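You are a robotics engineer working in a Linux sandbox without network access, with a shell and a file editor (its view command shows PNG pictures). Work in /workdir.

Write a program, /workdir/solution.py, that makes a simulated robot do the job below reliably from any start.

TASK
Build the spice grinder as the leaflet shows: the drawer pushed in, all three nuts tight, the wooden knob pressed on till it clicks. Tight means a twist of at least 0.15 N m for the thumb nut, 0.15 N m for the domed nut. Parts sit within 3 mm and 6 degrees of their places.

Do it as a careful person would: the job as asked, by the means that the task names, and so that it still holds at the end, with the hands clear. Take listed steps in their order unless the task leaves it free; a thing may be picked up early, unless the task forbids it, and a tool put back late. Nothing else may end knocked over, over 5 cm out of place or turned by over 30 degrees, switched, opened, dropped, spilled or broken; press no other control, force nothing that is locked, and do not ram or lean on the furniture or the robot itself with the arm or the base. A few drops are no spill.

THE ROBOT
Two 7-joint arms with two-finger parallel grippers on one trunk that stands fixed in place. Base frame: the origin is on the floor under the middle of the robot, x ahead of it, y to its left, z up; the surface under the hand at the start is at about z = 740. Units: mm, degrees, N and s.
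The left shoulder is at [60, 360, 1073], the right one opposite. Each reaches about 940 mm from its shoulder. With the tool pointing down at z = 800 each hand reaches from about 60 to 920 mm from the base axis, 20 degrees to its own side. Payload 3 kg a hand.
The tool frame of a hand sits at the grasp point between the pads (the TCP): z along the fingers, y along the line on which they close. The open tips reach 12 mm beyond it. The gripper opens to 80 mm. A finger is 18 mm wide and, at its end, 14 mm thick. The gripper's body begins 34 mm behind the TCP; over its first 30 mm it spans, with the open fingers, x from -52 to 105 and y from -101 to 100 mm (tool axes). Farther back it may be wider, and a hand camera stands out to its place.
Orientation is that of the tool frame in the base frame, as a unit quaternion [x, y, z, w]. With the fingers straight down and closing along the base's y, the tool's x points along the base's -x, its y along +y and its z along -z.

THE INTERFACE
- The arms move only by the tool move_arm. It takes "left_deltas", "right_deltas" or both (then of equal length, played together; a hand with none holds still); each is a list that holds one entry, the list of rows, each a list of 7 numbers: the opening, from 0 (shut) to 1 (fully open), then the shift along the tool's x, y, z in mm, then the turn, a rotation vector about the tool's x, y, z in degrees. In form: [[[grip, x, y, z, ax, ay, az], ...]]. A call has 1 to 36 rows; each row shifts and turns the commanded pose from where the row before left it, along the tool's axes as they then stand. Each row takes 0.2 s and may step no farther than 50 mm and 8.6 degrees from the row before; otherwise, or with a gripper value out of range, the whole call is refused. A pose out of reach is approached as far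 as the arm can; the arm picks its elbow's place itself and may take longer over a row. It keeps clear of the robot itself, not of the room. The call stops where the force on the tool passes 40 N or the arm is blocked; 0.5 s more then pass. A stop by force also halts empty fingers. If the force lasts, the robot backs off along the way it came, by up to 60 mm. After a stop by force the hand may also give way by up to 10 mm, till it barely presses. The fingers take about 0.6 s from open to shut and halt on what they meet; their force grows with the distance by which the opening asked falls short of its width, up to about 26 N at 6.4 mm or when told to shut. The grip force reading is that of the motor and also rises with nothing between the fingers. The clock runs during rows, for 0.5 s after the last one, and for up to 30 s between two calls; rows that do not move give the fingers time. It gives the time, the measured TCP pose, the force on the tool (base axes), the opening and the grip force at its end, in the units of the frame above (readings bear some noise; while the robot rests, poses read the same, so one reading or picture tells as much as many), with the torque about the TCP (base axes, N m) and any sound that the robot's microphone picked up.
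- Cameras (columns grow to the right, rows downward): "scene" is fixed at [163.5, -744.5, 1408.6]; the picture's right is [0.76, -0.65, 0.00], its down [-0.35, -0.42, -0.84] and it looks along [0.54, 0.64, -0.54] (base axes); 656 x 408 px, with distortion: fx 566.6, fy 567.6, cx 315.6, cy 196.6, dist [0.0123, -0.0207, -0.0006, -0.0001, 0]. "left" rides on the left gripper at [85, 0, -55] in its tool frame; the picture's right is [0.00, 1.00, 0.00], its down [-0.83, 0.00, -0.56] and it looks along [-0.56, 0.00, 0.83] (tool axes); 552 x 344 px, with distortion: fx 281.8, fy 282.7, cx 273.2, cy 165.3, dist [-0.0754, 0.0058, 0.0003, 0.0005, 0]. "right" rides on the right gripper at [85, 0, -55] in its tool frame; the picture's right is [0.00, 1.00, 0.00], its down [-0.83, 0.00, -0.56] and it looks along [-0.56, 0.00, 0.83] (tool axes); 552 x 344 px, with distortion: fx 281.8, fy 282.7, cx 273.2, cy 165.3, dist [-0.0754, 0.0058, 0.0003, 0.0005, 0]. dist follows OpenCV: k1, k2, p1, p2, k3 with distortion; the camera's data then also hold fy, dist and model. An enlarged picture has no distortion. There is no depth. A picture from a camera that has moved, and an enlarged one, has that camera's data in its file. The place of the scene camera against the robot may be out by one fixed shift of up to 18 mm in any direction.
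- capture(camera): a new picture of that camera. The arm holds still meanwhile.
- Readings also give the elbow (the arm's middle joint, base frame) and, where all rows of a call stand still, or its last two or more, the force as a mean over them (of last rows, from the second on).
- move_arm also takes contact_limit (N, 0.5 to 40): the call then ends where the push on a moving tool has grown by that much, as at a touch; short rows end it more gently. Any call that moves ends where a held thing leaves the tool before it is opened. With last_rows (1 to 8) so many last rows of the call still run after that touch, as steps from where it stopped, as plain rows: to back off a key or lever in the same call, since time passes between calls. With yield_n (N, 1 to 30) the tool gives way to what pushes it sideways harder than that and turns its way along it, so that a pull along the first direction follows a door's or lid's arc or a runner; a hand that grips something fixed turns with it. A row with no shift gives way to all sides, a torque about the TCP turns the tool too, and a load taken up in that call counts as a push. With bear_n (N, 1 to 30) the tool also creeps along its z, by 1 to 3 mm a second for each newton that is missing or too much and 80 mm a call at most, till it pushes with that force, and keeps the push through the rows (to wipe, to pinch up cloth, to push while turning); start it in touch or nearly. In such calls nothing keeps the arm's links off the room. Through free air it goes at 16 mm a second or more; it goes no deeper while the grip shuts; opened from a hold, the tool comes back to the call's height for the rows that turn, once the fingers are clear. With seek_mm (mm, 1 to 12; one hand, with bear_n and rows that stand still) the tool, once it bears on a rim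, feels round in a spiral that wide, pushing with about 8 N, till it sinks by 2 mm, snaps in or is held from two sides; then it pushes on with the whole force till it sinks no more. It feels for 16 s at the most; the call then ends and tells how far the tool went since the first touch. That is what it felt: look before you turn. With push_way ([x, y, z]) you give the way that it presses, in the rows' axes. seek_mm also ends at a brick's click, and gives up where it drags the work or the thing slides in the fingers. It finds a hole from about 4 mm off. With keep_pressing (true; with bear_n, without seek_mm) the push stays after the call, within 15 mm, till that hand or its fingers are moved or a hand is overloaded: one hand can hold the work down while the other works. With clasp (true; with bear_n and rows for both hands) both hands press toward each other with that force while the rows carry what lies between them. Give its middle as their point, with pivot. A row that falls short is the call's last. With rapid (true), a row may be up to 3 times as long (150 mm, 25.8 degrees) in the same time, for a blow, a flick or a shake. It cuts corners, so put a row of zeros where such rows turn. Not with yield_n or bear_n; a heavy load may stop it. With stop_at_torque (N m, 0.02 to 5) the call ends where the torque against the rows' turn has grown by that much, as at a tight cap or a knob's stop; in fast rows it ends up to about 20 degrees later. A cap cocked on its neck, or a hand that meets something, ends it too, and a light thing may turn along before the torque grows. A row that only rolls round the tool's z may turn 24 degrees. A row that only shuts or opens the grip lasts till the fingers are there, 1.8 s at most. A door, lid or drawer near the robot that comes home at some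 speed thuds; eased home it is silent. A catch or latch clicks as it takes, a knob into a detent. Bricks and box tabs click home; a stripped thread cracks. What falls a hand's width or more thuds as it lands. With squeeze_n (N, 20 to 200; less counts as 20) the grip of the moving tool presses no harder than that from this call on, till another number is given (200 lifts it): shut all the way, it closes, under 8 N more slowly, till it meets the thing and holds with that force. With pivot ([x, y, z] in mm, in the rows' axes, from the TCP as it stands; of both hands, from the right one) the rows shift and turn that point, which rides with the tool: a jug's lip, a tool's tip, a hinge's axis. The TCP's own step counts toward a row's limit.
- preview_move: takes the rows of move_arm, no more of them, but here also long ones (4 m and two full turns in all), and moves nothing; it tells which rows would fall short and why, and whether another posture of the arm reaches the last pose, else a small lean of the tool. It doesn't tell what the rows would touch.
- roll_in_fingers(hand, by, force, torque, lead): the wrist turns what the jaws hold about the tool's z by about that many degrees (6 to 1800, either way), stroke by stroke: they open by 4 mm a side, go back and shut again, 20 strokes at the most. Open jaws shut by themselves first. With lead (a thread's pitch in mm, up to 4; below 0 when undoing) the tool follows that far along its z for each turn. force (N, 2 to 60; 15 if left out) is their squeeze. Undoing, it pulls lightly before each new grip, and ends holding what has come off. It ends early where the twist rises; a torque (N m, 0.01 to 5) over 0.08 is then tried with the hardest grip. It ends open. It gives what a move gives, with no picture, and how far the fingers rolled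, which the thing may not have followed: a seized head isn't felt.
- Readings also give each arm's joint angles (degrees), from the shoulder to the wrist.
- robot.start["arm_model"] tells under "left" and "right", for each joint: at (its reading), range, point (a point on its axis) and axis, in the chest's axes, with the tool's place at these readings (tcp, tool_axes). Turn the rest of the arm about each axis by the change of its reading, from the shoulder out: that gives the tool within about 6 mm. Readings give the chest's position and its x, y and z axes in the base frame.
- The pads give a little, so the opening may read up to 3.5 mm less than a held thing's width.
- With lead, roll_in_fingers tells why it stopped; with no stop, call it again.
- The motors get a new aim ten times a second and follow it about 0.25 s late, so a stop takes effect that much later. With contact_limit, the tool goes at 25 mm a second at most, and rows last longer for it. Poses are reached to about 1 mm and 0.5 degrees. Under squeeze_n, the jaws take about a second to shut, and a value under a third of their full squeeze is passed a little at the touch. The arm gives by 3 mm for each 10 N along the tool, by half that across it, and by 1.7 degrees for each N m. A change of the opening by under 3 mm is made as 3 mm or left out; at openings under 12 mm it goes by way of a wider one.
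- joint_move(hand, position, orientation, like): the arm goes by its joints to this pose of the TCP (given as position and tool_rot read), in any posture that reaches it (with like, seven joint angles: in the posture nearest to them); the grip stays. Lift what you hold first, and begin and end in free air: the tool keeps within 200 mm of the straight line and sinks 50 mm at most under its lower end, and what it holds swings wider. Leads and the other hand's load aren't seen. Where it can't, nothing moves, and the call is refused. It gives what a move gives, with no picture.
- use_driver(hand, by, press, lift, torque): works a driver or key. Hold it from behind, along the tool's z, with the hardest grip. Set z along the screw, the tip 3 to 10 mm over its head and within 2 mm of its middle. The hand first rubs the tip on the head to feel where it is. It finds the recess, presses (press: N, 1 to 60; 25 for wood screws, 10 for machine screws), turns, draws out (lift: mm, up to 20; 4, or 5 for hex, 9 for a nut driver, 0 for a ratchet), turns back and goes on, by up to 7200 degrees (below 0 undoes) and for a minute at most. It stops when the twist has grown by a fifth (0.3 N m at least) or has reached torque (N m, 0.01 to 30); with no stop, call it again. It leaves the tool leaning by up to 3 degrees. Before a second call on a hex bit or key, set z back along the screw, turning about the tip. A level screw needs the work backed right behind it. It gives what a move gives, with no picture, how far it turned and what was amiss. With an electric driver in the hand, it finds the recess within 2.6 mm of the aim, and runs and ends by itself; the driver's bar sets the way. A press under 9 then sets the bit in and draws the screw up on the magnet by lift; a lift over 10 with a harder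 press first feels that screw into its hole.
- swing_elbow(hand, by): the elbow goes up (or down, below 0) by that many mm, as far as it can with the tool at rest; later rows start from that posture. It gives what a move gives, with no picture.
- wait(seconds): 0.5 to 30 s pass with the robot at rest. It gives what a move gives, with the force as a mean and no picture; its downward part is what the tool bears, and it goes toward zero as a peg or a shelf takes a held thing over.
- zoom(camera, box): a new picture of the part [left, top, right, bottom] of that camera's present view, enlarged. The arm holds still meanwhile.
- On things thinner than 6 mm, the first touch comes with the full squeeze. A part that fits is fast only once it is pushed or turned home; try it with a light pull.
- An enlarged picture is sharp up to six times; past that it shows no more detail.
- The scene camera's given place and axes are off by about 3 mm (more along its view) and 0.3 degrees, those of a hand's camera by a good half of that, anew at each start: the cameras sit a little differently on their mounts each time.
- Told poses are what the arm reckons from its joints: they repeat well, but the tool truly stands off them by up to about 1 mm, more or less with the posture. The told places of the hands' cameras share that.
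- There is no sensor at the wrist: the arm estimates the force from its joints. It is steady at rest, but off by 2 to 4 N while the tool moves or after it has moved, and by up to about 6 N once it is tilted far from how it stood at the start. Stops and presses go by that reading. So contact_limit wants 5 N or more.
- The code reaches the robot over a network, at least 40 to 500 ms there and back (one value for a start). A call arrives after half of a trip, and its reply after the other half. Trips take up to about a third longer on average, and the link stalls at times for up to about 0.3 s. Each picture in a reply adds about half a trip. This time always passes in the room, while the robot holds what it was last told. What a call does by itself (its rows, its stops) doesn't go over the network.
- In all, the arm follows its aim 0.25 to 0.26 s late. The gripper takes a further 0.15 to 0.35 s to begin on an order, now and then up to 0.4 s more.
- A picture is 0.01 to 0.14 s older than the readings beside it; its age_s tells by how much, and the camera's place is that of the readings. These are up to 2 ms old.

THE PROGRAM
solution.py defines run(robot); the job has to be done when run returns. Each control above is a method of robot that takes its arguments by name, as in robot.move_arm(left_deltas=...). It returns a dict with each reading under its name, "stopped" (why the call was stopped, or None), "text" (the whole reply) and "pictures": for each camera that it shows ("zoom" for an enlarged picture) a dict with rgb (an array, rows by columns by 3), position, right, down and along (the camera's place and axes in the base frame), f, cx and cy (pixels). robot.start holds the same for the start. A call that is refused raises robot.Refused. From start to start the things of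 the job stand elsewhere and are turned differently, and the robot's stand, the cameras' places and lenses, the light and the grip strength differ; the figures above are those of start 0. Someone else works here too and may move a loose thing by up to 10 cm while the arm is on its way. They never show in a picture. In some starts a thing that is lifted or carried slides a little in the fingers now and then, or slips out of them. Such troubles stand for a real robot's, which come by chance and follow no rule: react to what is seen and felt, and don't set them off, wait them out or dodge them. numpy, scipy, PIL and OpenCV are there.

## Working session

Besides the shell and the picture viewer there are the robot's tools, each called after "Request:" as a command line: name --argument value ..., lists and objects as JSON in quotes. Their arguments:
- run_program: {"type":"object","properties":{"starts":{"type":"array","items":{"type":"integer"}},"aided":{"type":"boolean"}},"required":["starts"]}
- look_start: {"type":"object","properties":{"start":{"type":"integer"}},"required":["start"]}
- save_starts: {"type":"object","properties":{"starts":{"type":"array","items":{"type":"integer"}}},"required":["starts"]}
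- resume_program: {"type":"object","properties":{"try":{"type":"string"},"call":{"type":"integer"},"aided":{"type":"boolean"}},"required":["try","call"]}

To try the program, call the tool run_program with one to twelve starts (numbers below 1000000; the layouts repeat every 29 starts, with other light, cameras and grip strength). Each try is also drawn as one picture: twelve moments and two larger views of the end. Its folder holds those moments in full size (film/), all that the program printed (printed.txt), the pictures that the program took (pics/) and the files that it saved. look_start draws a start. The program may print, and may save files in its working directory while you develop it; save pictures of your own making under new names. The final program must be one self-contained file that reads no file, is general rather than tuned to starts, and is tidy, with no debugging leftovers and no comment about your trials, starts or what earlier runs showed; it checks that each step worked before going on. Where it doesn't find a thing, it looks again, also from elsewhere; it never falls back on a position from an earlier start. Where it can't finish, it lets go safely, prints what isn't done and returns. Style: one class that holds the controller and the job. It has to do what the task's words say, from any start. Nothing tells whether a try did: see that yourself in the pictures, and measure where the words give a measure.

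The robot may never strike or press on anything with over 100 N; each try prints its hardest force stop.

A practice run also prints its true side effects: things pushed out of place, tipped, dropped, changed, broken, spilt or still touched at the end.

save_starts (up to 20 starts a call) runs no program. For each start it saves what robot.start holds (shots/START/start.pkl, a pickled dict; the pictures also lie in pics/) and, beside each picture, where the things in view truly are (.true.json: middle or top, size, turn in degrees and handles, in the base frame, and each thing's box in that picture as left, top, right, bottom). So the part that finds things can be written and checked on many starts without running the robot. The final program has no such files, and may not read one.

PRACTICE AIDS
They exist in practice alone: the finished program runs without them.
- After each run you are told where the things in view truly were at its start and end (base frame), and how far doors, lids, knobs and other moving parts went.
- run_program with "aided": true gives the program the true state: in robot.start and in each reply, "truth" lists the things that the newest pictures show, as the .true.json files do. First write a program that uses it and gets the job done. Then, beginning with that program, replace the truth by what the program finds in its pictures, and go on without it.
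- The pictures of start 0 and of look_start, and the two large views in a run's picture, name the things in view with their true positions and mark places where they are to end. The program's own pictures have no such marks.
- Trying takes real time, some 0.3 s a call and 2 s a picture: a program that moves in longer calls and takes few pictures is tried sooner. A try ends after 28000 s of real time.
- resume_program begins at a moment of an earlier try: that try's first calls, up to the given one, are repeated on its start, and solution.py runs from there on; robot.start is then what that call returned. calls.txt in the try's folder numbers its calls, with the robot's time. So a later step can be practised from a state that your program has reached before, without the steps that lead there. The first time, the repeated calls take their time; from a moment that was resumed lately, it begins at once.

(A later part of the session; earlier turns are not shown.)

Request:
run_program --starts '[49,50,51,52,53,54,55,56,57,78,130,131]'

```text
start 49: the program ran to its end; ended at 1444 s after 714 calls; force stops 0; side effects: none; picture: runs/076_start49/film.png
truly, at the start (base frame, mm): spice grinder case middle [748.0, 81.0, 813.0], turned -10.0 degrees; grinder drawer middle [598.0, 230.0, 762.0], turned -100.0 degrees; grinding ring middle [708.0, 375.0, 751.0], turned -132.0 degrees; cone shaft middle [845.0, 214.0, 791.0], turned -96.0 degrees; copper hopper middle [558.0, 402.0, 761.0], turned 155.0 degrees; iron bridge middle [771.0, -220.0, 754.0], turned -92.0 degrees; white bushing middle [364.0, -111.0, 747.0], turned -79.0 degrees; notched collar middle [507.0, 106.0, 744.0], turned -30.0 degrees; red crank middle [580.0, 53.0, 752.0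], turned 79.0 degrees; thumb nut middle [523.0, -54.0, 747.0], turned -175.0 degrees; thumb nut middle [717.0, -86.0, 747.0], turned 64.0 degrees; domed nut middle [685.0, -333.0, 749.0], turned -45.0 degrees; wooden knob middle [491.0, 25.0, 754.0], turned -147.0 degrees; grinder parts rest middle [743.0, -219.0, 745.0], turned -92.0 degrees; leaflet middle [928.0, -322.0, 873.0], turned -93.0 degrees
truly, at the end (base frame, mm): spice grinder case middle [644.0, 61.0, 813.0], turned -15.0 degrees; grinder drawer middle [638.0, 40.0, 776.0], turned -15.0 degrees; grinding ring middle [645.0, 61.0, 821.0], turned -105.0 degrees; cone shaft middle [645.0, 60.0, 861.0], turned 156.0 degrees; copper hopper middle [644.0, 61.0, 843.0], turned 154.0 degrees; iron bridge middle [644.0, 61.0, 868.0], turned 165.0 degrees; notched collar middle [645.0, 61.0, 885.0], turned -22.0 degrees; red crank middle [687.0, 49.0, 903.0], turned -15.0 degrees; thumb nut middle [586.0, 77.0, 879.0], turned 43.0 degrees; thumb nut middle [702.0, 45.0, 879.0], turned 130.0 degrees; domed nut middle [645.0, 60.0, 909.0], turned 86.0 degrees; wooden knob middle [730.0, 37.0, 918.0], turned -76.0 degrees
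The grinder is built.

start 50: the program ran to its end; ended at 1404 s after 713 calls; force stops 0; side effects: none; picture: runs/076_start50/film.png
truly, at the start (base frame, mm): spice grinder case middle [630.0, 88.0, 813.0], turned 95.0 degrees; grinder drawer middle [891.0, 90.0, 762.0], turned -86.0 degrees; grinding ring middle [465.0, 231.0, 751.0], turned 42.0 degrees; cone shaft middle [885.0, 177.0, 791.0], turned -80.0 degrees; copper hopper middle [714.0, 291.0, 761.0], turned 11.0 degrees; iron bridge middle [775.0, -227.0, 754.0], turned -112.0 degrees; white bushing middle [788.0, -39.0, 747.0], turned 72.0 degrees; notched collar middle [583.0, -345.0, 744.0], turned 113.0 degrees; red crank middle [610.0, -192.0, 752.0], turned 118.0 degrees; thumb nut middle [428.0, -151.0, 747.0], turned 104.0 degrees; thumb nut middle [719.0, -117.0, 747.0], turned 114.0 degrees; domed nut middle [514.0, 72.0, 749.0], turned 49.0 degrees; wooden knob middle [576.0, -92.0, 754.0], turned 172.0 degrees; grinder parts rest middle [749.0, -217.0, 745.0], turned -112.0 degrees
truly, at the end (base frame, mm): spice grinder case middle [658.0, 20.0, 813.0], turned 160.0 degrees; grinder drawer middle [666.0, 41.0, 776.0], turned 160.0 degrees; grinding ring middle [658.0, 21.0, 821.0], turned 66.0 degrees; copper hopper middle [659.0, 21.0, 843.0], turned 6.0 degrees; iron bridge middle [659.0, 20.0, 868.0], turned 160.0 degrees; white bushing middle [658.0, 21.0, 873.0], turned 85.0 degrees; notched collar middle [658.0, 21.0, 885.0], turned 129.0 degrees; red crank middle [617.0, 35.0, 903.0], turned 160.0 degrees; thumb nut middle [602.0, 41.0, 879.0], turned 108.0 degrees; thumb nut middle [715.0, 0.0, 879.0], turned 11.0 degrees; domed nut middle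 [657.0, 21.0, 909.0], turned -66.0 degrees; wooden knob middle [574.0, 50.0, 918.0], turned -16.0 degrees
The grinder is built.

start 51: the program ran to its end; ended at 1404 s after 724 calls; force stops 0; side effects: none; picture: runs/076_start51/film.png
truly, at the start (base frame, mm): spice grinder case middle [746.0, -20.0, 813.0], turned -83.0 degrees; grinder drawer middle [655.0, 253.0, 762.0], turned 108.0 degrees; grinding ring middle [825.0, 115.0, 751.0], turned -168.0 degrees; cone shaft middle [862.0, 265.0, 791.0], turned -106.0 degrees; copper hopper middle [799.0, 389.0, 761.0], turned -85.0 degrees; iron bridge middle [786.0, -209.0, 754.0], turned -62.0 degrees; white bushing middle [672.0, -384.0, 747.0], turned 77.0 degrees; notched collar middle [579.0, -41.0, 744.0], turned -123.0 degrees; red crank middle [422.0, -75.0, 752.0], turned 67.0 degrees; thumb nut middle [604.0, -307.0, 747.0], turned 26.0 degrees; thumb nut middle [577.0, -244.0, 747.0], turned -84.0 degrees; domed nut middle [532.0, -107.0, 749.0], turned -158.0 degrees; wooden knob middle [591.0, -404.0, 754.0], turned 155.0 degrees
truly, at the end (base frame, mm): spice grinder case middle [680.0, 36.0, 813.0], turned -76.0 degrees; grinder drawer middle [659.0, 30.0, 776.0], turned -76.0 degrees; grinding ring middle [681.0, 35.0, 821.0], turned -139.0 degrees; cone shaft middle [681.0, 35.0, 861.0], turned 94.0 degrees; copper hopper middle [681.0, 36.0, 843.0], turned -102.0 degrees; iron bridge middle [681.0, 36.0, 868.0], turned -77.0 degrees; notched collar middle [681.0, 35.0, 885.0], turned -122.0 degrees; red crank middle [691.0, -7.0, 903.0], turned -77.0 degrees; thumb nut middle [694.0, -23.0, 879.0], turned -7.0 degrees; thumb nut middle [666.0, 94.0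, 879.0], turned 122.0 degrees; domed nut middle [681.0, 35.0, 909.0], turned -77.0 degrees; wooden knob middle [702.0, -51.0, 918.0], turned 26.0 degrees
The grinder is built.

start 52: the program ran to its end; ended at 1423 s after 619 calls; force stops 0; side effects: none; picture: runs/076_start52/film.png
truly, at the start (base frame, mm): spice grinder case middle [690.0, 0.0, 813.0], turned -90.0 degrees; grinder drawer middle [629.0, 145.0, 762.0], turned -81.0 degrees; grinding ring middle [857.0, 73.0, 751.0], turned 3.0 degrees; cone shaft middle [790.0, 281.0, 791.0], turned -83.0 degrees; copper hopper middle [485.0, -20.0, 761.0], turned 121.0 degrees; iron bridge middle [765.0, -273.0, 754.0], turned -82.0 degrees; white bushing middle [639.0, -175.0, 747.0], turned -157.0 degrees; notched collar middle [419.0, -128.0, 744.0], turned 156.0 degrees; red crank middle [542.0, -207.0, 752.0], turned -85.0 degrees; thumb nut middle [594.0, -242.0, 747.0], turned -134.0 degrees; thumb nut middle [369.0, -187.0, 747.0], turned 114.0 degrees; domed nut middle [708.0, -152.0, 749.0], turned 9.0 degrees; wooden knob middle [551.0, -311.0, 754.0], turned -172.0 degrees; grinder parts rest middle [737.0, -277.0, 745.0], turned -82.0 degrees; leaflet middle [956.0, -281.0, 873.0], turned -89.0 degrees
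truly, at the end (base frame, mm): spice grinder case middle [661.0, -21.0, 813.0], turned -162.0 degrees; grinder drawer middle [654.0, 0.0, 776.0], turned -162.0 degrees; grinding ring middle [660.0, -21.0, 821.0], turned 4.0 degrees; cone shaft middle [660.0, -21.0, 861.0], turned -81.0 degrees; copper hopper middle [661.0, -20.0, 843.0], turned 124.0 degrees; iron bridge middle [661.0, -20.0, 868.0], turned 18.0 degrees; white bushing middle [660.0, -21.0, 874.0], turned 153.0 degrees; notched collar middle [660.0, -21.0, 885.0], turned 157.0 degrees; red crank middle [619.0, -35.0, 903.0], turned -161.0 degrees; thumb nut middle [719.0, -2.0, 879.0], turned 121.0 degrees; thumb nut middle [604.0, -39.0, 879.0], turned 179.0 degrees; domed nut middle [660.0, -21.0, 909.0], turned 164.0 degrees; wooden knob middle [577.0, -49.0, 918.0], turned 0.0 degrees
The grinder is built.

start 53: the program ran to its end; ended at 1593 s after 661 calls; force stops 0; side effects: none; picture: runs/076_start53/film.png
truly, at the start (base frame, mm): spice grinder case middle [759.0, 79.0, 813.0], turned -21.0 degrees; grinder drawer middle [492.0, 254.0, 762.0], turned 66.0 degrees; grinding ring middle [532.0, 50.0, 751.0], turned -78.0 degrees; cone shaft middle [720.0, 311.0, 791.0], turned -105.0 degrees; copper hopper middle [909.0, 255.0, 761.0], turned 112.0 degrees; iron bridge middle [730.0, -211.0, 754.0], turned -95.0 degrees; white bushing middle [838.0, -220.0, 747.0], turned 138.0 degrees; notched collar middle [692.0, -96.0, 744.0], turned -11.0 degrees; red crank middle [399.0, -25.0, 752.0], turned 67.0 degrees; thumb nut middle [405.0, -275.0, 747.0], turned 87.0 degrees; thumb nut middle [841.0, -144.0, 747.0], turned -150.0 degrees; domed nut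 middle [568.0, -65.0, 749.0], turned -54.0 degrees; wooden knob middle [480.0, -195.0, 754.0], turned -142.0 degrees; grinder parts rest middle [702.0, -208.0, 745.0], turned -95.0 degrees
truly, at the end (base frame, mm): spice grinder case middle [684.0, 43.0, 813.0], turned -16.0 degrees; grinder drawer middle [677.0, 22.0, 776.0], turned -16.0 degrees; grinding ring middle [684.0, 43.0, 821.0], turned -48.0 degrees; copper hopper middle [684.0, 42.0, 843.0], turned 79.0 degrees; iron bridge middle [684.0, 43.0, 868.0], turned 164.0 degrees; notched collar middle [684.0, 43.0, 885.0], turned -90.0 degrees; red crank middle [726.0, 31.0, 903.0], turned -15.0 degrees; thumb nut middle [626.0, 60.0, 879.0], turned -42.0 degrees; thumb nut middle [741.0, 27.0, 879.0], turned -147.0 degrees; domed nut middle [685.0, 42.0, 909.0], turned 74.0 degrees; wooden knob middle [770.0, 19.0, 918.0], turned -60.0 degrees
The grinder is built.

start 54: the program ran to its end; ended at 1462 s after 672 calls; force stops 0; side effects: none; picture: runs/076_start54/film.png
truly, at the start (base frame, mm): spice grinder case middle [881.0, -14.0, 813.0], turned 32.0 degrees; grinder drawer middle [662.0, 100.0, 762.0], turned -96.0 degrees; grinding ring middle [431.0, 191.0, 751.0], turned -61.0 degrees; cone shaft middle [751.0, 193.0, 791.0], turned -100.0 degrees; copper hopper middle [630.0, 263.0, 761.0], turned 172.0 degrees; iron bridge middle [771.0, -313.0, 754.0], turned -97.0 degrees; white bushing middle [517.0, -181.0, 747.0], turned -162.0 degrees; notched collar middle [633.0, -140.0, 744.0], turned -3.0 degrees; red crank middle [598.0, -82.0, 752.0], turned 34.0 degrees; thumb nut middle [480.0, -39.0, 747.0], turned 118.0 degrees; thumb nut middle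 [779.0, -191.0, 747.0], turned 144.0 degrees; domed nut middle [574.0, -453.0, 749.0], turned -139.0 degrees; wooden knob middle [708.0, -92.0, 754.0], turned 17.0 degrees; grinder parts rest middle [744.0, -309.0, 745.0], turned -97.0 degrees; leaflet middle [951.0, -354.0, 873.0], turned -99.0 degrees
truly, at the end (base frame, mm): spice grinder case middle [621.0, 80.0, 813.0], turned -88.0 degrees; grinder drawer middle [599.0, 79.0, 776.0], turned -88.0 degrees; grinding ring middle [621.0, 79.0, 821.0], turned -103.0 degrees; cone shaft middle [621.0, 79.0, 861.0], turned 82.0 degrees; copper hopper middle [622.0, 80.0, 843.0], turned 144.0 degrees; iron bridge middle [621.0, 80.0, 868.0], turned -89.0 degrees; notched collar middle [621.0, 79.0, 885.0], turned -5.0 degrees; red crank middle [622.0, 35.0, 903.0], turned -89.0 degrees; thumb nut middle [623.0, 20.0, 879.0], turned -145.0 degrees; thumb nut middle [620.0, 140.0, 879.0], turned 112.0 degrees; domed nut middle [621.0, 78.0, 909.0], turned 1.0 degrees; wooden knob middle [623.0, -10.0, 917.0], turned -107.0 degrees
The grinder is built.

start 55: the program ran to its end; ended at 1403 s after 685 calls; force stops 0; side effects: none; picture: runs/076_start55/film.png
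truly, at the start (base frame, mm): spice grinder case middle [800.0, 106.0, 813.0], turned -60.0 degrees; grinder drawer middle [609.0, 151.0, 762.0], turned -121.0 degrees; grinding ring middle [609.0, 312.0, 751.0], turned -119.0 degrees; cone shaft middle [776.0, 281.0, 791.0], turned -59.0 degrees; copper hopper middle [772.0, 378.0, 761.0], turned 167.0 degrees; iron bridge middle [765.0, -117.0, 754.0], turned -84.0 degrees; white bushing middle [606.0, -51.0, 747.0], turned -111.0 degrees; notched collar middle [683.0, -240.0, 744.0], turned 95.0 degrees; red crank middle [539.0, -93.0, 752.0], turned -74.0 degrees; thumb nut middle [822.0, -302.0, 747.0], turned 44.0 degrees; thumb nut middle [527.0, -195.0, 747.0], turned 52.0 degrees; domed nut middle [621.0, -306.0, 749.0], turned -176.0 degrees; wooden knob middle [636.0, 31.0, 754.0], turned 4.0 degrees
truly, at the end (base frame, mm): spice grinder case middle [622.0, 81.0, 813.0], turned -75.0 degrees; grinder drawer middle [601.0, 75.0, 776.0], turned -75.0 degrees; grinding ring middle [622.0, 80.0, 821.0], turned -149.0 degrees; cone shaft middle [623.0, 80.0, 861.0], turned 95.0 degrees; copper hopper middle [622.0, 81.0, 843.0], turned 153.0 degrees; iron bridge middle [622.0, 81.0, 868.0], turned -75.0 degrees; notched collar middle [623.0, 80.0, 886.0], turned 99.0 degrees; red crank middle [633.0, 38.0, 903.0], turned -76.0 degrees; thumb nut middle [606.0, 139.0, 879.0], turned -109.0 degrees; thumb nut middle [638.0, 23.0, 879.0], turned 85.0 degrees; domed nut middle [623.0, 80.0, 909.0], turned -78.0 degrees; wooden knob middle [645.0, -5.0, 918.0], turned -2.0 degrees
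The grinder is built.

start 56: the program ran to its end; ended at 1531 s after 694 calls; force stops 1, the hardest at 40 N; side effects: none; picture: runs/076_start56/film.png
truly, at the start (base frame, mm): spice grinder case middle [799.0, 105.0, 813.0], turned -104.0 degrees; grinder drawer middle [689.0, 318.0, 762.0], turned 54.0 degrees; grinding ring middle [764.0, 454.0, 751.0], turned 111.0 degrees; cone shaft middle [901.0, 245.0, 791.0], turned -122.0 degrees; copper hopper middle [512.0, 415.0, 761.0], turned -133.0 degrees; iron bridge middle [838.0, -111.0, 754.0], turned -103.0 degrees; white bushing middle [755.0, -204.0, 747.0], turned -102.0 degrees; notched collar middle [537.0, 272.0, 744.0], turned 135.0 degrees; red crank middle [490.0, -139.0, 752.0], turned -149.0 degrees; thumb nut middle [489.0, -35.0, 747.0], turned -64.0 degrees; thumb nut middle [609.0, -77.0, 747.0], turned -21.0 degrees; domed nut middle [685.0, -30.0, 749.0], turned 158.0 degrees; wooden knob middle [665.0, 63.0, 754.0], turned -9.0 degrees; grinder parts rest middle [810.0, -104.0, 745.0], turned -103.0 degrees
truly, at the end (base frame, mm): spice grinder case middle [578.0, 80.0, 813.0], turned -105.0 degrees; grinder drawer middle [557.0, 86.0, 776.0], turned -105.0 degrees; grinding ring middle [578.0, 79.0, 821.0], turned 139.0 degrees; cone shaft middle [579.0, 79.0, 861.0], turned -115.0 degrees; copper hopper middle [578.0, 79.0, 843.0], turned -118.0 degrees; iron bridge middle [578.0, 80.0, 868.0], turned -106.0 degrees; notched collar middle [578.0, 79.0, 885.0], turned 163.0 degrees; red crank middle [567.0, 37.0, 903.0], turned -106.0 degrees; thumb nut middle [562.0, 22.0, 879.0], turned -31.0 degrees; thumb nut middle [594.0, 138.0, 879.0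], turned -141.0 degrees; domed nut middle [578.0, 79.0, 909.0], turned 130.0 degrees; wooden knob middle [554.0, -6.0, 918.0], turned 56.0 degrees
The grinder is built.

start 57: the program ran to its end; ended at 1588 s after 762 calls; force stops 0; side effects: none; picture: runs/076_start57/film.png
truly, at the start (base frame, mm): spice grinder case middle [770.0, 117.0, 813.0], turned -1.0 degrees; grinder drawer middle [530.0, 208.0, 762.0], turned 178.0 degrees; grinding ring middle [560.0, 375.0, 751.0], turned 152.0 degrees; cone shaft middle [708.0, 217.0, 791.0], turned -88.0 degrees; copper hopper middle [700.0, 427.0, 761.0], turned -162.0 degrees; iron bridge middle [813.0, -204.0, 754.0], turned -109.0 degrees; white bushing middle [832.0, -75.0, 747.0], turned 143.0 degrees; notched collar middle [605.0, 29.0, 744.0], turned -72.0 degrees; red crank middle [614.0, -351.0, 752.0], turned -21.0 degrees; thumb nut middle [433.0, -209.0, 747.0], turned 75.0 degrees; thumb nut middle [609.0, -61.0, 747.0], turned -88.0 degrees; domed nut middle [498.0, -9.0, 749.0], turned -177.0 degrees; wooden knob middle [650.0, -146.0, 754.0], turned 130.0 degrees; grinder parts rest middle [787.0, -195.0, 745.0], turned -109.0 degrees
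truly, at the end (base frame, mm): spice grinder case middle [701.0, 102.0, 813.0], turned 1.0 degrees; grinder drawer middle [701.0, 80.0, 776.0], turned 1.0 degrees; grinding ring middle [702.0, 101.0, 821.0], turned 106.0 degrees; cone shaft middle [703.0, 102.0, 861.0], turned 172.0 degrees; copper hopper middle [702.0, 101.0, 843.0], turned -162.0 degrees; iron bridge middle [702.0, 101.0, 868.0], turned -180.0 degrees; white bushing middle [702.0, 101.0, 873.0], turned 105.0 degrees; notched collar middle [703.0, 101.0, 885.0], turned -75.0 degrees; red crank middle [746.0, 102.0, 903.0], turned 1.0 degrees; thumb nut middle [761.0, 102.0, 879.0], turned 69.0 degrees; thumb nut middle [641.0, 101.0, 879.0], turned 126.0 degrees; domed nut middle [703.0, 102.0, 909.0], turned -134.0 degrees; wooden knob middle [791.0, 103.0, 918.0], turned -87.0 degrees
The grinder is built.

start 78: the program ran to its end; ended at 1590 s after 752 calls; force stops 0; side effects: none; picture: runs/076_start78/film.png
truly, at the start (base frame, mm): spice grinder case middle [748.0, 81.0, 813.0], turned -10.0 degrees; grinder drawer middle [598.0, 230.0, 762.0], turned -100.0 degrees; grinding ring middle [708.0, 375.0, 751.0], turned -132.0 degrees; cone shaft middle [845.0, 214.0, 791.0], turned -96.0 degrees; copper hopper middle [558.0, 402.0, 761.0], turned 155.0 degrees; iron bridge middle [771.0, -220.0, 754.0], turned -92.0 degrees; white bushing middle [364.0, -111.0, 747.0], turned -79.0 degrees; notched collar middle [507.0, 106.0, 744.0], turned -30.0 degrees; red crank middle [580.0, 53.0, 752.0], turned 79.0 degrees; thumb nut middle [523.0, -54.0, 747.0], turned -175.0 degrees; thumb nut middle [717.0, -86.0, 747.0], turned 64.0 degrees; domed nut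 middle [685.0, -333.0, 749.0], turned -45.0 degrees; wooden knob middle [491.0, 25.0, 754.0], turned -147.0 degrees; grinder parts rest middle [743.0, -219.0, 745.0], turned -92.0 degrees; leaflet middle [928.0, -322.0, 873.0], turned -93.0 degrees
truly, at the end (base frame, mm): spice grinder case middle [643.0, 61.0, 813.0], turned -17.0 degrees; grinder drawer middle [637.0, 40.0, 776.0], turned -17.0 degrees; grinding ring middle [643.0, 61.0, 821.0], turned -100.0 degrees; cone shaft middle [644.0, 61.0, 861.0], turned 155.0 degrees; copper hopper middle [643.0, 60.0, 843.0], turned 153.0 degrees; iron bridge middle [642.0, 61.0, 868.0], turned 163.0 degrees; notched collar middle [643.0, 61.0, 885.0], turned -18.0 degrees; red crank middle [685.0, 49.0, 903.0], turned -16.0 degrees; thumb nut middle [585.0, 78.0, 879.0], turned 35.0 degrees; thumb nut middle [700.0, 44.0, 879.0], turned 121.0 degrees; domed nut middle [644.0, 61.0, 909.0], turned 85.0 degrees; wooden knob middle [728.0, 36.0, 918.0], turned 56.0 degrees
The grinder is built.

start 130: the program ran to its end; ended at 1772 s after 780 calls; force stops 0; side effects: none; picture: runs/076_start130/film.png
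truly, at the start (base frame, mm): spice grinder case middle [752.0, 54.0, 813.0], turned 100.0 degrees; grinder drawer middle [468.0, 102.0, 762.0], turned 90.0 degrees; grinding ring middle [817.0, 211.0, 751.0], turned 161.0 degrees; cone shaft middle [713.0, 339.0, 791.0], turned -103.0 degrees; copper hopper middle [529.0, 266.0, 761.0], turned 36.0 degrees; iron bridge middle [804.0, -164.0, 754.0], turned -107.0 degrees; white bushing middle [810.0, 280.0, 747.0], turned 114.0 degrees; notched collar middle [544.0, -318.0, 744.0], turned 141.0 degrees; red crank middle [606.0, -140.0, 752.0], turned 5.0 degrees; thumb nut middle [606.0, 153.0, 747.0], turned -24.0 degrees; thumb nut middle [584.0, 26.0, 747.0], turned -113.0 degrees; domed nut middle [563.0, -58.0, 749.0], turned -141.0 degrees; wooden knob middle [594.0, -217.0, 754.0], turned 74.0 degrees; grinder parts rest middle [778.0, -155.0, 745.0], turned -107.0 degrees
truly, at the end (base frame, mm): spice grinder case middle [680.0, 22.0, 813.0], turned -137.0 degrees; grinder drawer middle [665.0, 39.0, 776.0], turned -137.0 degrees; grinding ring middle [679.0, 22.0, 821.0], turned 158.0 degrees; cone shaft middle [678.0, 22.0, 861.0], turned 33.0 degrees; copper hopper middle [679.0, 22.0, 843.0], turned 33.0 degrees; iron bridge middle [679.0, 22.0, 868.0], turned -137.0 degrees; notched collar middle [678.0, 22.0, 886.0], turned 135.0 degrees; red crank middle [646.0, -7.0, 903.0], turned -138.0 degrees; thumb nut middle [724.0, 63.0, 879.0], turned -62.0 degrees; thumb nut middle [636.0, -19.0, 879.0], turned 12.0 degrees; domed nut middle [678.0, 22.0, 909.0], turned -93.0 degrees; wooden knob middle [613.0, -38.0, 918.0], turned -34.0 degrees
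bridge: the bridge slipped out of the fingers
bridge: the bridge is out of reach
bridge: the bridge is out of reach
bridge: the bridge is out of reach
The grinder is built.

start 131: the program ran to its end; ended at 1385 s after 700 calls; force stops 0; side effects: none; picture: runs/076_start131/film.png
truly, at the start (base frame, mm): spice grinder case middle [739.0, 100.0, 813.0], turned 91.0 degrees; grinder drawer middle [546.0, 163.0, 762.0], turned 72.0 degrees; grinding ring middle [893.0, 277.0, 751.0], turned -164.0 degrees; cone shaft middle [804.0, 346.0, 791.0], turned -80.0 degrees; copper hopper middle [661.0, 339.0, 761.0], turned 52.0 degrees; iron bridge middle [842.0, -104.0, 754.0], turned -89.0 degrees; white bushing middle [827.0, -225.0, 747.0], turned -36.0 degrees; notched collar middle [548.0, -142.0, 744.0], turned 83.0 degrees; red crank middle [855.0, 142.0, 752.0], turned 101.0 degrees; thumb nut middle [501.0, 32.0, 747.0], turned 76.0 degrees; thumb nut middle [722.0, -73.0, 747.0], turned 134.0 degrees; domed nut middle [621.0, -38.0, 749.0], turned -111.0 degrees; wooden knob middle [659.0, -211.0, 754.0], turned 25.0 degrees
truly, at the end (base frame, mm): spice grinder case middle [702.0, 78.0, 813.0], turned -147.0 degrees; grinder drawer middle [690.0, 96.0, 776.0], turned -147.0 degrees; grinding ring middle [701.0, 77.0, 821.0], turned -176.0 degrees; cone shaft middle [701.0, 76.0, 861.0], turned 24.0 degrees; copper hopper middle [701.0, 78.0, 843.0], turned 55.0 degrees; iron bridge middle [702.0, 77.0, 868.0], turned -147.0 degrees; white bushing middle [701.0, 77.0, 873.0], turned -12.0 degrees; notched collar middle [701.0, 77.0, 885.0], turned 78.0 degrees; red crank middle [665.0, 53.0, 903.0], turned -147.0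 degrees; thumb nut middle [651.0, 45.0, 879.0], turned 152.0 degrees; thumb nut middle [752.0, 111.0, 879.0], turned -17.0 degrees; domed nut middle [701.0, 76.0, 909.0], turned 89.0 degrees; wooden knob middle [627.0, 29.0, 918.0], turned -56.0 degrees
The grinder is built.
```

View /workdir/runs/076_start130/film.png

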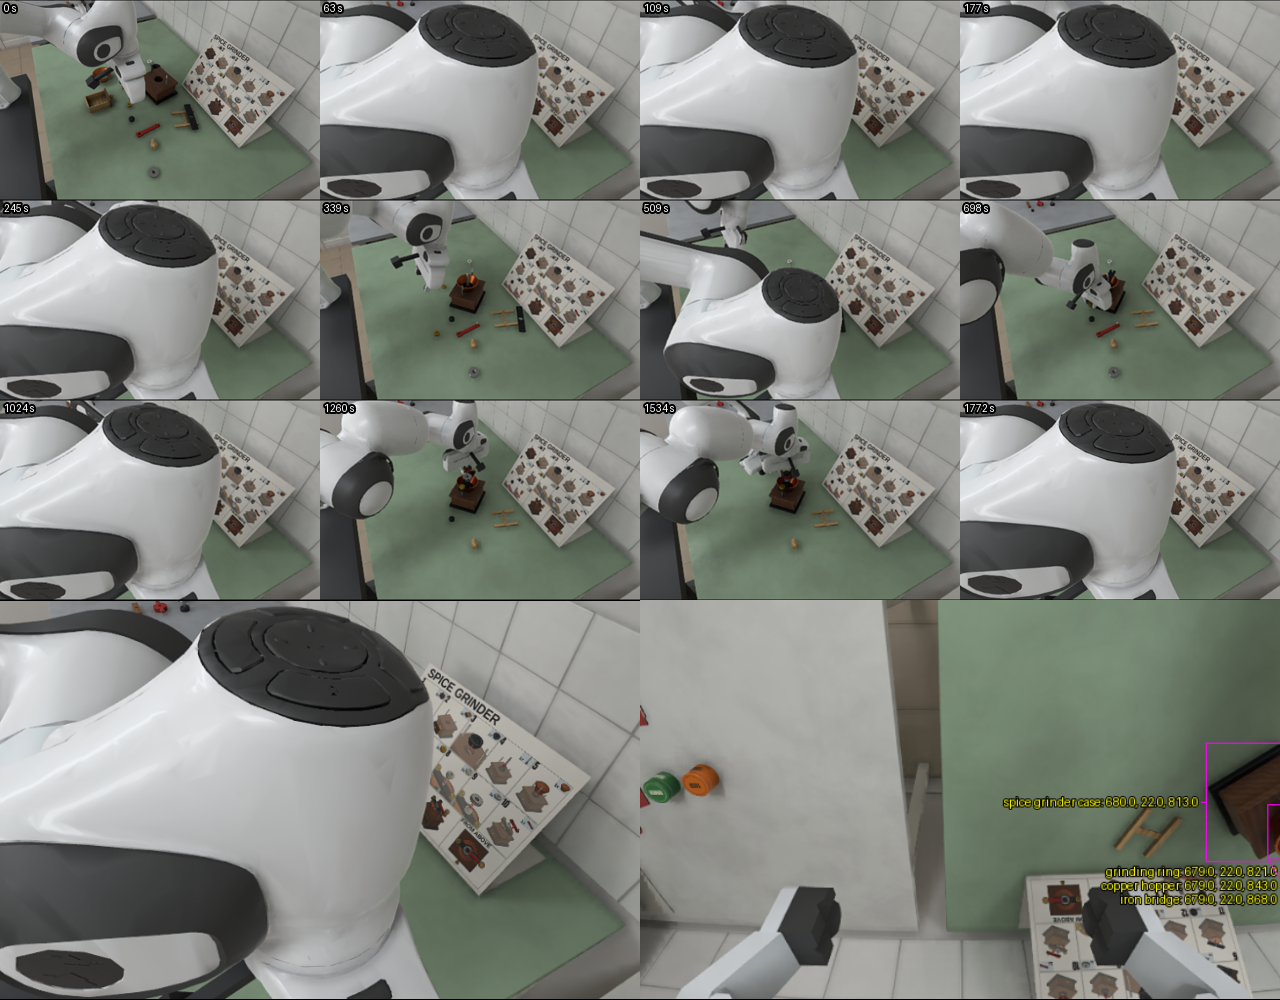

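```bash
cd /workdir; ls runs/076_start130; cat runs/076_start130/printed.txt
```

```text
calls.txt
film
film.png
pics
printed.txt
solution.py
bridge: the bridge slipped out of the fingers
bridge: the bridge is out of reach
bridge: the bridge is out of reach
bridge: the bridge is out of reach
The grinder is built.
```

```bash
cd /workdir && grep -n "roll_in" runs/076_start131/calls.txt | cut -c1-330 | head -20; sed -n '/roll_in/,+16p' runs/076_start131/calls.txt | cut -c1-200 | sed -n 20,60p; ls runs | tail -30 | tr '\n' ' '
```

```text
275:275 454.2 s roll_in_fingers
276:276 513.5 s roll_in_fingers
313:313 618.2 s roll_in_fingers
314:314 678.8 s roll_in_fingers
315:315 713.1 s roll_in_fingers
341:341 754.5 s roll_in_fingers
540:540 1086.5 s roll_in_fingers
541:541 1148.2 s roll_in_fingers
542:542 1194.5 s roll_in_fingers
315 713.1 s roll_in_fingers
316 714.9 s move_arm
317 716.0 s move_arm
318 717.0 s move_arm
319 717.9 s move_arm
320 718.9 s move_arm
321 719.9 s move_arm
322 720.8 s move_arm
323 721.8 s move_arm
324 722.7 s move_arm
325 723.7 s move_arm
326 724.7 s move_arm
327 725.6 s move_arm
328 726.8 s move_arm
329 728.5 s move_arm
341 754.5 s roll_in_fingers
342 756.3 s move_arm
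343 757.4 s move_arm
344 758.5 s move_arm
345 759.4 s move_arm
346 760.4 s move_arm
347 761.4 s move_arm
348 762.3 s move_arm
349 763.3 s move_arm
350 764.2 s move_arm
351 765.4 s move_arm
352 766.4 s move_arm
353 767.4 s move_arm
354 768.6 s move_arm
355 771.5 s move_arm
356 772.7 s move_arm
357 773.6 s move_arm
540 1086.5 s roll_in_fingers
541 1148.2 s roll_in_fingers
542 1194.5 s roll_in_fingers
543 1196.3 s move_arm
544 1197.5 s move_arm
545 1198.4 s move_arm
546 1199.4 s move_arm
547 1200.3 s move_arm
548 1201.3 s move_arm
071_start22 071_start23 071_start24 071_start25 071_start26 071_start27 071_start28 072_start20 072_start21 072_start23 073_start21 074_start23 075_start22 075_start24 075_start25 075_start26 075_start27 075_start28 076_start130 076_start131 076_start49 076_start50 076_start51 076_start52 076_start53 076_start54 076_start55 076_start56 076_start57 076_start78 
```

```bash
cd /workdir && cat devhooks.py; grep -n -i "torque\|N m" runs/070_start93/log.txt | head -30 | cut -c1-260
```

```text
import pickle, time, os, traceback, glob
np.set_printoptions(precision=2, suppress=True, linewidth=200)
LOG = open('log.txt', 'w', buffering=1)
VIEWS = []
def log(*a): LOG.write(" ".join(map(str, a)) + "\n")
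_print = print
def print(*a):
    _print(*a); log('!!', *a)
    import sys
    if sys.exc_info()[0] not in (None, RuntimeError): log(traceback.format_exc()[-900:])
def show(P): return 'None' if P is None else f"{P[:3,3].round(2)} y{yaw_of(P):.2f} t{tilt_of(P):.2f}"
_fit = fit_pose; LAST = {}
def fit_pose(*a, **k):
    P, q = _fit(*a, **k); (q > LAST.get('q', -1)) and LAST.update(q=q, P=P); return P, q
_share = colour_share
def colour_share(*a):
    c = _share(*a); LAST['c'] = c; return c
TRUE = {'spice grinder case':'case','grinder drawer':'drawer','grinding ring':'ring','cone shaft':'shaft','copper hopper':'hopper','iron bridge':'bridge','white bushing':'bushing','notched collar':'collar','red crank':'crank','domed nut':'domed nut','wooden knob':'knob','thumb nut':'thumb nut'}
class Dev(GrinderBuilder):
    n = 0; truth = {}; nv = 0; t0 = time.time()
    def call(self, control, **kw):
        r = super().call(control, **kw); self.n += 1
        seen = {}
        if self.trace is not None:
            h = 'left' if 'left_deltas' in kw else 'right'; self.trace.append(f"{r[h+'_finger_gap']}/{r[h+'_wrist_torque'][2]}")
        for t in r.get('truth') or []: seen.setdefault(TRUE.get(t['name']), []).append(t)
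        self.truth.update(seen)
        extra = ' | '.join(l[:200] for l in r['text'].split('\n') if not l.startswith(('left_','right_','chest','clock','left joints','right joints','stops so','stopped')))
        if control not in ('capture', 'zoom'):
            hs = [kw['hand']] if 'hand' in kw else [h for h in HANDS if h + '_deltas' in kw]; h = (hs + ["left"])[0]
            opts = {k: v for k, v in kw.items() if not k.endswith('deltas') and k not in ('hand', 'push_way')}
            if hs and self.loose and len(hs) == 1:
                J = np.array([r[h + '_joint angles']]); M = solve_arm(self.arms[h], [self.tool(h)])[0]; pts = self.obstacles()
                cr, cm = np.min(forearm_clearance(self.arms[h], J, pts)), np.min(forearm_clearance(self.arms[h], M, pts))
                if VERBOSE or cr < 10 or 'leant' in extra: extra += f" ARM real {J[0].round().tolist()} c{cr:.0f} model {M[0].round().tolist()} c{cm:.0f} el {self.drift(h)[0].round().tolist()}"
            if r['stopped'] or extra or opts or VERBOSE:
                log(f"   #{self.n} {r['clock']:.0f}s {h[0]} {opts} p{r[h+'_position']} F{r[h+'_wrist_force']} gap {r[h+'_finger_gap']} {(r['stopped'] or '')[:90]} {extra}")
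        return r
    def look(self, hand, around=None):
        v = super().look(hand, around); self.nv += 1; v['n'] = self.n
        pickle.dump(dict({k: x for k, x in v.items() if k != 'rgb'}, png=cv2.imencode('.png', v['rgb'][..., ::-1])[1], poses={n: self.pose_of(n) for n in self.names()}, truth=dict(self.truth), load=self.load, fitted=dict(self.fitted)), open(f'v{self.n:04}.pkl', 'wb'))
        return v
    def measure(self, name, views, *a, **k):
        LAST.clear(); P0 = self.pose_of(name); P = super().measure(name, views, *a, **k)
        if views:
            Q = LAST['P']; T = self.truth.get('thumb nut' if 'thumb' in name else name); s = ''
            if T:
                size = max(x['high'][2] for x in SOLIDS[name][:2] if x['frame'][2,2] > .9) if name not in ('case', 'crank') else 147 if name == 'case' else 25
                c = carry(Q, (44 * (name == 'crank'), 0, size / 2)); t = min(T, key=lambda t: norm(c - t['centre']))
                s = f"true-err {c - t['centre']} yaw {t['yaw']} tilt {t['tilt']}"
            d = inv(views[0]['tool'])[:3, :3]
            log(f"  see #{views[-1]['n']} {name}: {'OK' if P is not None else 'FAIL'} q{LAST['q']:.2f} c{LAST['c']:.2f} {show(Q)} moved(tool) {d @ (Q - P0)[:3, 3]} {d @ rotation_of(Q @ inv(P0))} {s}")
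        return P
    def settle(self, hand, pose):
        n = self.n; super().settle(hand, pose); e = inv(pose) @ self.tool(hand)
        if self.n - n > 4 or VERBOSE: log(f"  settle {self.n - n} calls err {e[:3,3]} {rotation_of(e)}")
    def pick(self, name, hand, way):
        P = self.loose[name] @ way['taken']; h, lean = heading_and_lean(P)
        log(f" pick {name} {hand} at {P[:3,3].round(0)} heading {h:.0f} lean {lean.round(0)}"); super().pick(name, hand, way); log(f"  gap {self.gap(hand)}")
    def put_down(self, goal): log(f" put down {show(goal)}"); super().put_down(goal)
    def slide_case(self, goal): log(f" slide {show(goal)}"); super().slide_case(goal)
    def push_case(self, hand, push, goal): log(f" push {hand} {show(goal)} {heading_and_lean(goal @ push)}"); super().push_case(hand, push, goal)
    def drag(self, name, hand, touch, way): log(f" drag {name} {hand} {touch[:3,3]} {heading_and_lean(touch)} {way}"); super().drag(name, hand, touch, way)
    def survey(self):
        v = super().survey(); log(' survey', {n[:6]: (*P[:2, 3].round().tolist(), round(yaw_of(P))) for n, P in self.loose.items()}); return v
    def sighted(self, hand, name, **k):
        ok = super().sighted(hand, name, **k); log(f"  sighted {name} {ok} {show(self.fitted[name])}"); return ok
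    def wring(self, hand):
        self.trace = []; ok = super().wring(hand); log('  wring', ok, *self.trace); self.trace = None; return ok
    trace = None
    def recover(self):
        self.mark('RECOVER'); super().recover(); self.mark('RECOVERED')
    def attempt(self, label, step):
        self.mark(label); return super().attempt(label, step)
    STATE = ('opening', 'camera_fix', 'table_colour', 'loose', 'fitted', 'load', 'arms', 'n', 'lens', 'reading', 'clicked', 'flats', 'mishaps', 'wanted')
    def mark(self, label):
        log(f"== {label} (call {self.n}, {self.reading['clock']:.0f} s, real {time.time() - self.t0:.0f})")
        pickle.dump({k: getattr(self, k, None) for k in self.STATE} | dict(reading={k: v for k, v in self.reading.items() if k not in ('pictures', 'truth')}), open(f'state{self.n:04}.pkl', 'wb'))
    def devrun(self, first=None, last=None, retry=True):
        go = first is None
        for label, step in self.steps():
            go = go or label == first
            if go:
                try:
                    if retry:
                        if not self.attempt(label, step): return self.audit()
                    else: self.mark(label); step()
                except Exception: log(traceback.format_exc()[-900:]); print('FAILED', label); return
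                if label == last: break
        if last is None: self.clear_hands(); self.stand_by(*HANDS)
        self.mark('end'); self.audit()
    def audit(self):
        T = self.call('capture', camera='scene').get('truth') or []
        C = [t for t in T if t['name'] == 'spice grinder case']
        if not C: return
        case = on_table(*C[0]['centre'][:2], C[0]['yaw']); out = []
        for t in T:
            n = TRUE.get(t['name'])
            if n and n != 'case':
                c = carry(inv(case), t['centre']); k = n if n != 'thumb nut' else 'first thumb nut' if c[0] > 0 else 'second thumb nut'
                e = c - carry(SEATS[k][0], (44 * (n == 'crank'), 0, t['size'][2] / 2))
                out.append(f"{n[:5]} {e.round(1).tolist()} t{t['tilt']}" + (f" y{wrap(t['yaw'] - C[0]['yaw']):.0f}" if n in ('crank', 'drawer') else ''))
        log('AUDIT', '; '.join(out))
VERBOSE = False
def resumed(robot, tr, n):
    b = Dev(robot); b.__dict__.update(pickle.load(open(f'/workdir/runs/{tr}/state{n:04}.pkl', 'rb')), reading=dict(b.reading)); return b
def run(robot):
    Dev(robot).devrun()
def constructed(robot, upto, case):
    b = Dev(robot); b.arms = {h: arm_model(dict(pickle.load(open('/workdir/shots/1/start.pkl', 'rb')), **{k: robot.start[k] for k in ('chest position', 'chest axes', 'arm_model') if k in robot.start}), h) for h in HANDS} if 0 else b.arms
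    b.loose['case'] = on_table(*case)
    for n in SEATS:
        if n == upto: break
        b.fitted[n] = SEATS[n][0]
    return b
160:   #515 953s r {'by': 1800, 'force': 15, 'torque': 0.2, 'lead': 1.0} p[514.8, 24.6, 892.5] F[-0.4, 0.6, 0.0] gap 34.8  fingers rolled: 950.0 | strokes: 6
161:   #516 1013s r {'by': 994.0000000000002, 'force': 15, 'torque': 0.2, 'lead': 1.0} p[514.6, 25.1, 890.4] F[0.3, 1.4, -0.6] gap 34.8  fingers rolled: 910.0 | strokes: 6
162:   #517 1033s r {'by': 84.00000000000023, 'force': 15, 'torque': 0.2, 'lead': 1.0} p[515.0, 24.6, 890.2] F[-0.6, 1.6, -0.6] gap 34.2  fingers rolled: 84.0 | strokes: 2
184:   #559 1156s l {'by': 1800, 'force': 15, 'torque': 0.2, 'lead': 1.0} p[595.6, 114.1, 891.4] F[-0.6, -0.3, -0.3] gap 36.8  fingers rolled: 1150.0 | strokes: 7
185:   #560 1217s l {'by': 1800, 'force': 15, 'torque': 0.2, 'lead': 1.0} p[595.9, 114.4, 889.0] F[-0.7, 0.0, -2.2] gap 34.8  fingers rolled: 900.0 | strokes: 6
186:   #561 1251s l {'by': 1190.0, 'force': 15, 'torque': 0.2, 'lead': 1.0} p[595.9, 114.3, 888.3] F[-0.7, -0.1, -0.5] gap 34.8 the twist at the wrist rose to the torque asked for fingers rolled: 223.0 | strokes: 4
196:   #587 1302s l {'by': 1800, 'force': 15, 'torque': 0.2, 'lead': 1.0} p[513.9, 27.1, 889.6] F[-0.9, 0.3, -0.9] gap 35.8 the twist at the wrist rose to the torque asked for fingers rolled: 117.0 | strokes: 3
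262:   #739 1597s r {'by': 1800, 'force': 15, 'torque': 0.2, 'lead': 1.0} p[553.9, 68.3, 922.8] F[0.3, -0.6, 0.1] gap 39.4  fingers rolled: 960.0 | strokes: 6
263:   #740 1659s r {'by': 1800, 'force': 15, 'torque': 0.2, 'lead': 1.0} p[553.9, 68.0, 920.6] F[1.1, 0.6, -1.1] gap 38.4  fingers rolled: 900.0 | strokes: 6
264:   #741 1705s r {'by': 1380.0, 'force': 15, 'torque': 0.2, 'lead': 1.0} p[554.1, 68.3, 919.0] F[-0.7, 1.5, -0.9] gap 39.0 the twist at the wrist rose to the torque asked for fingers rolled: 396.0 | strokes: 5
```

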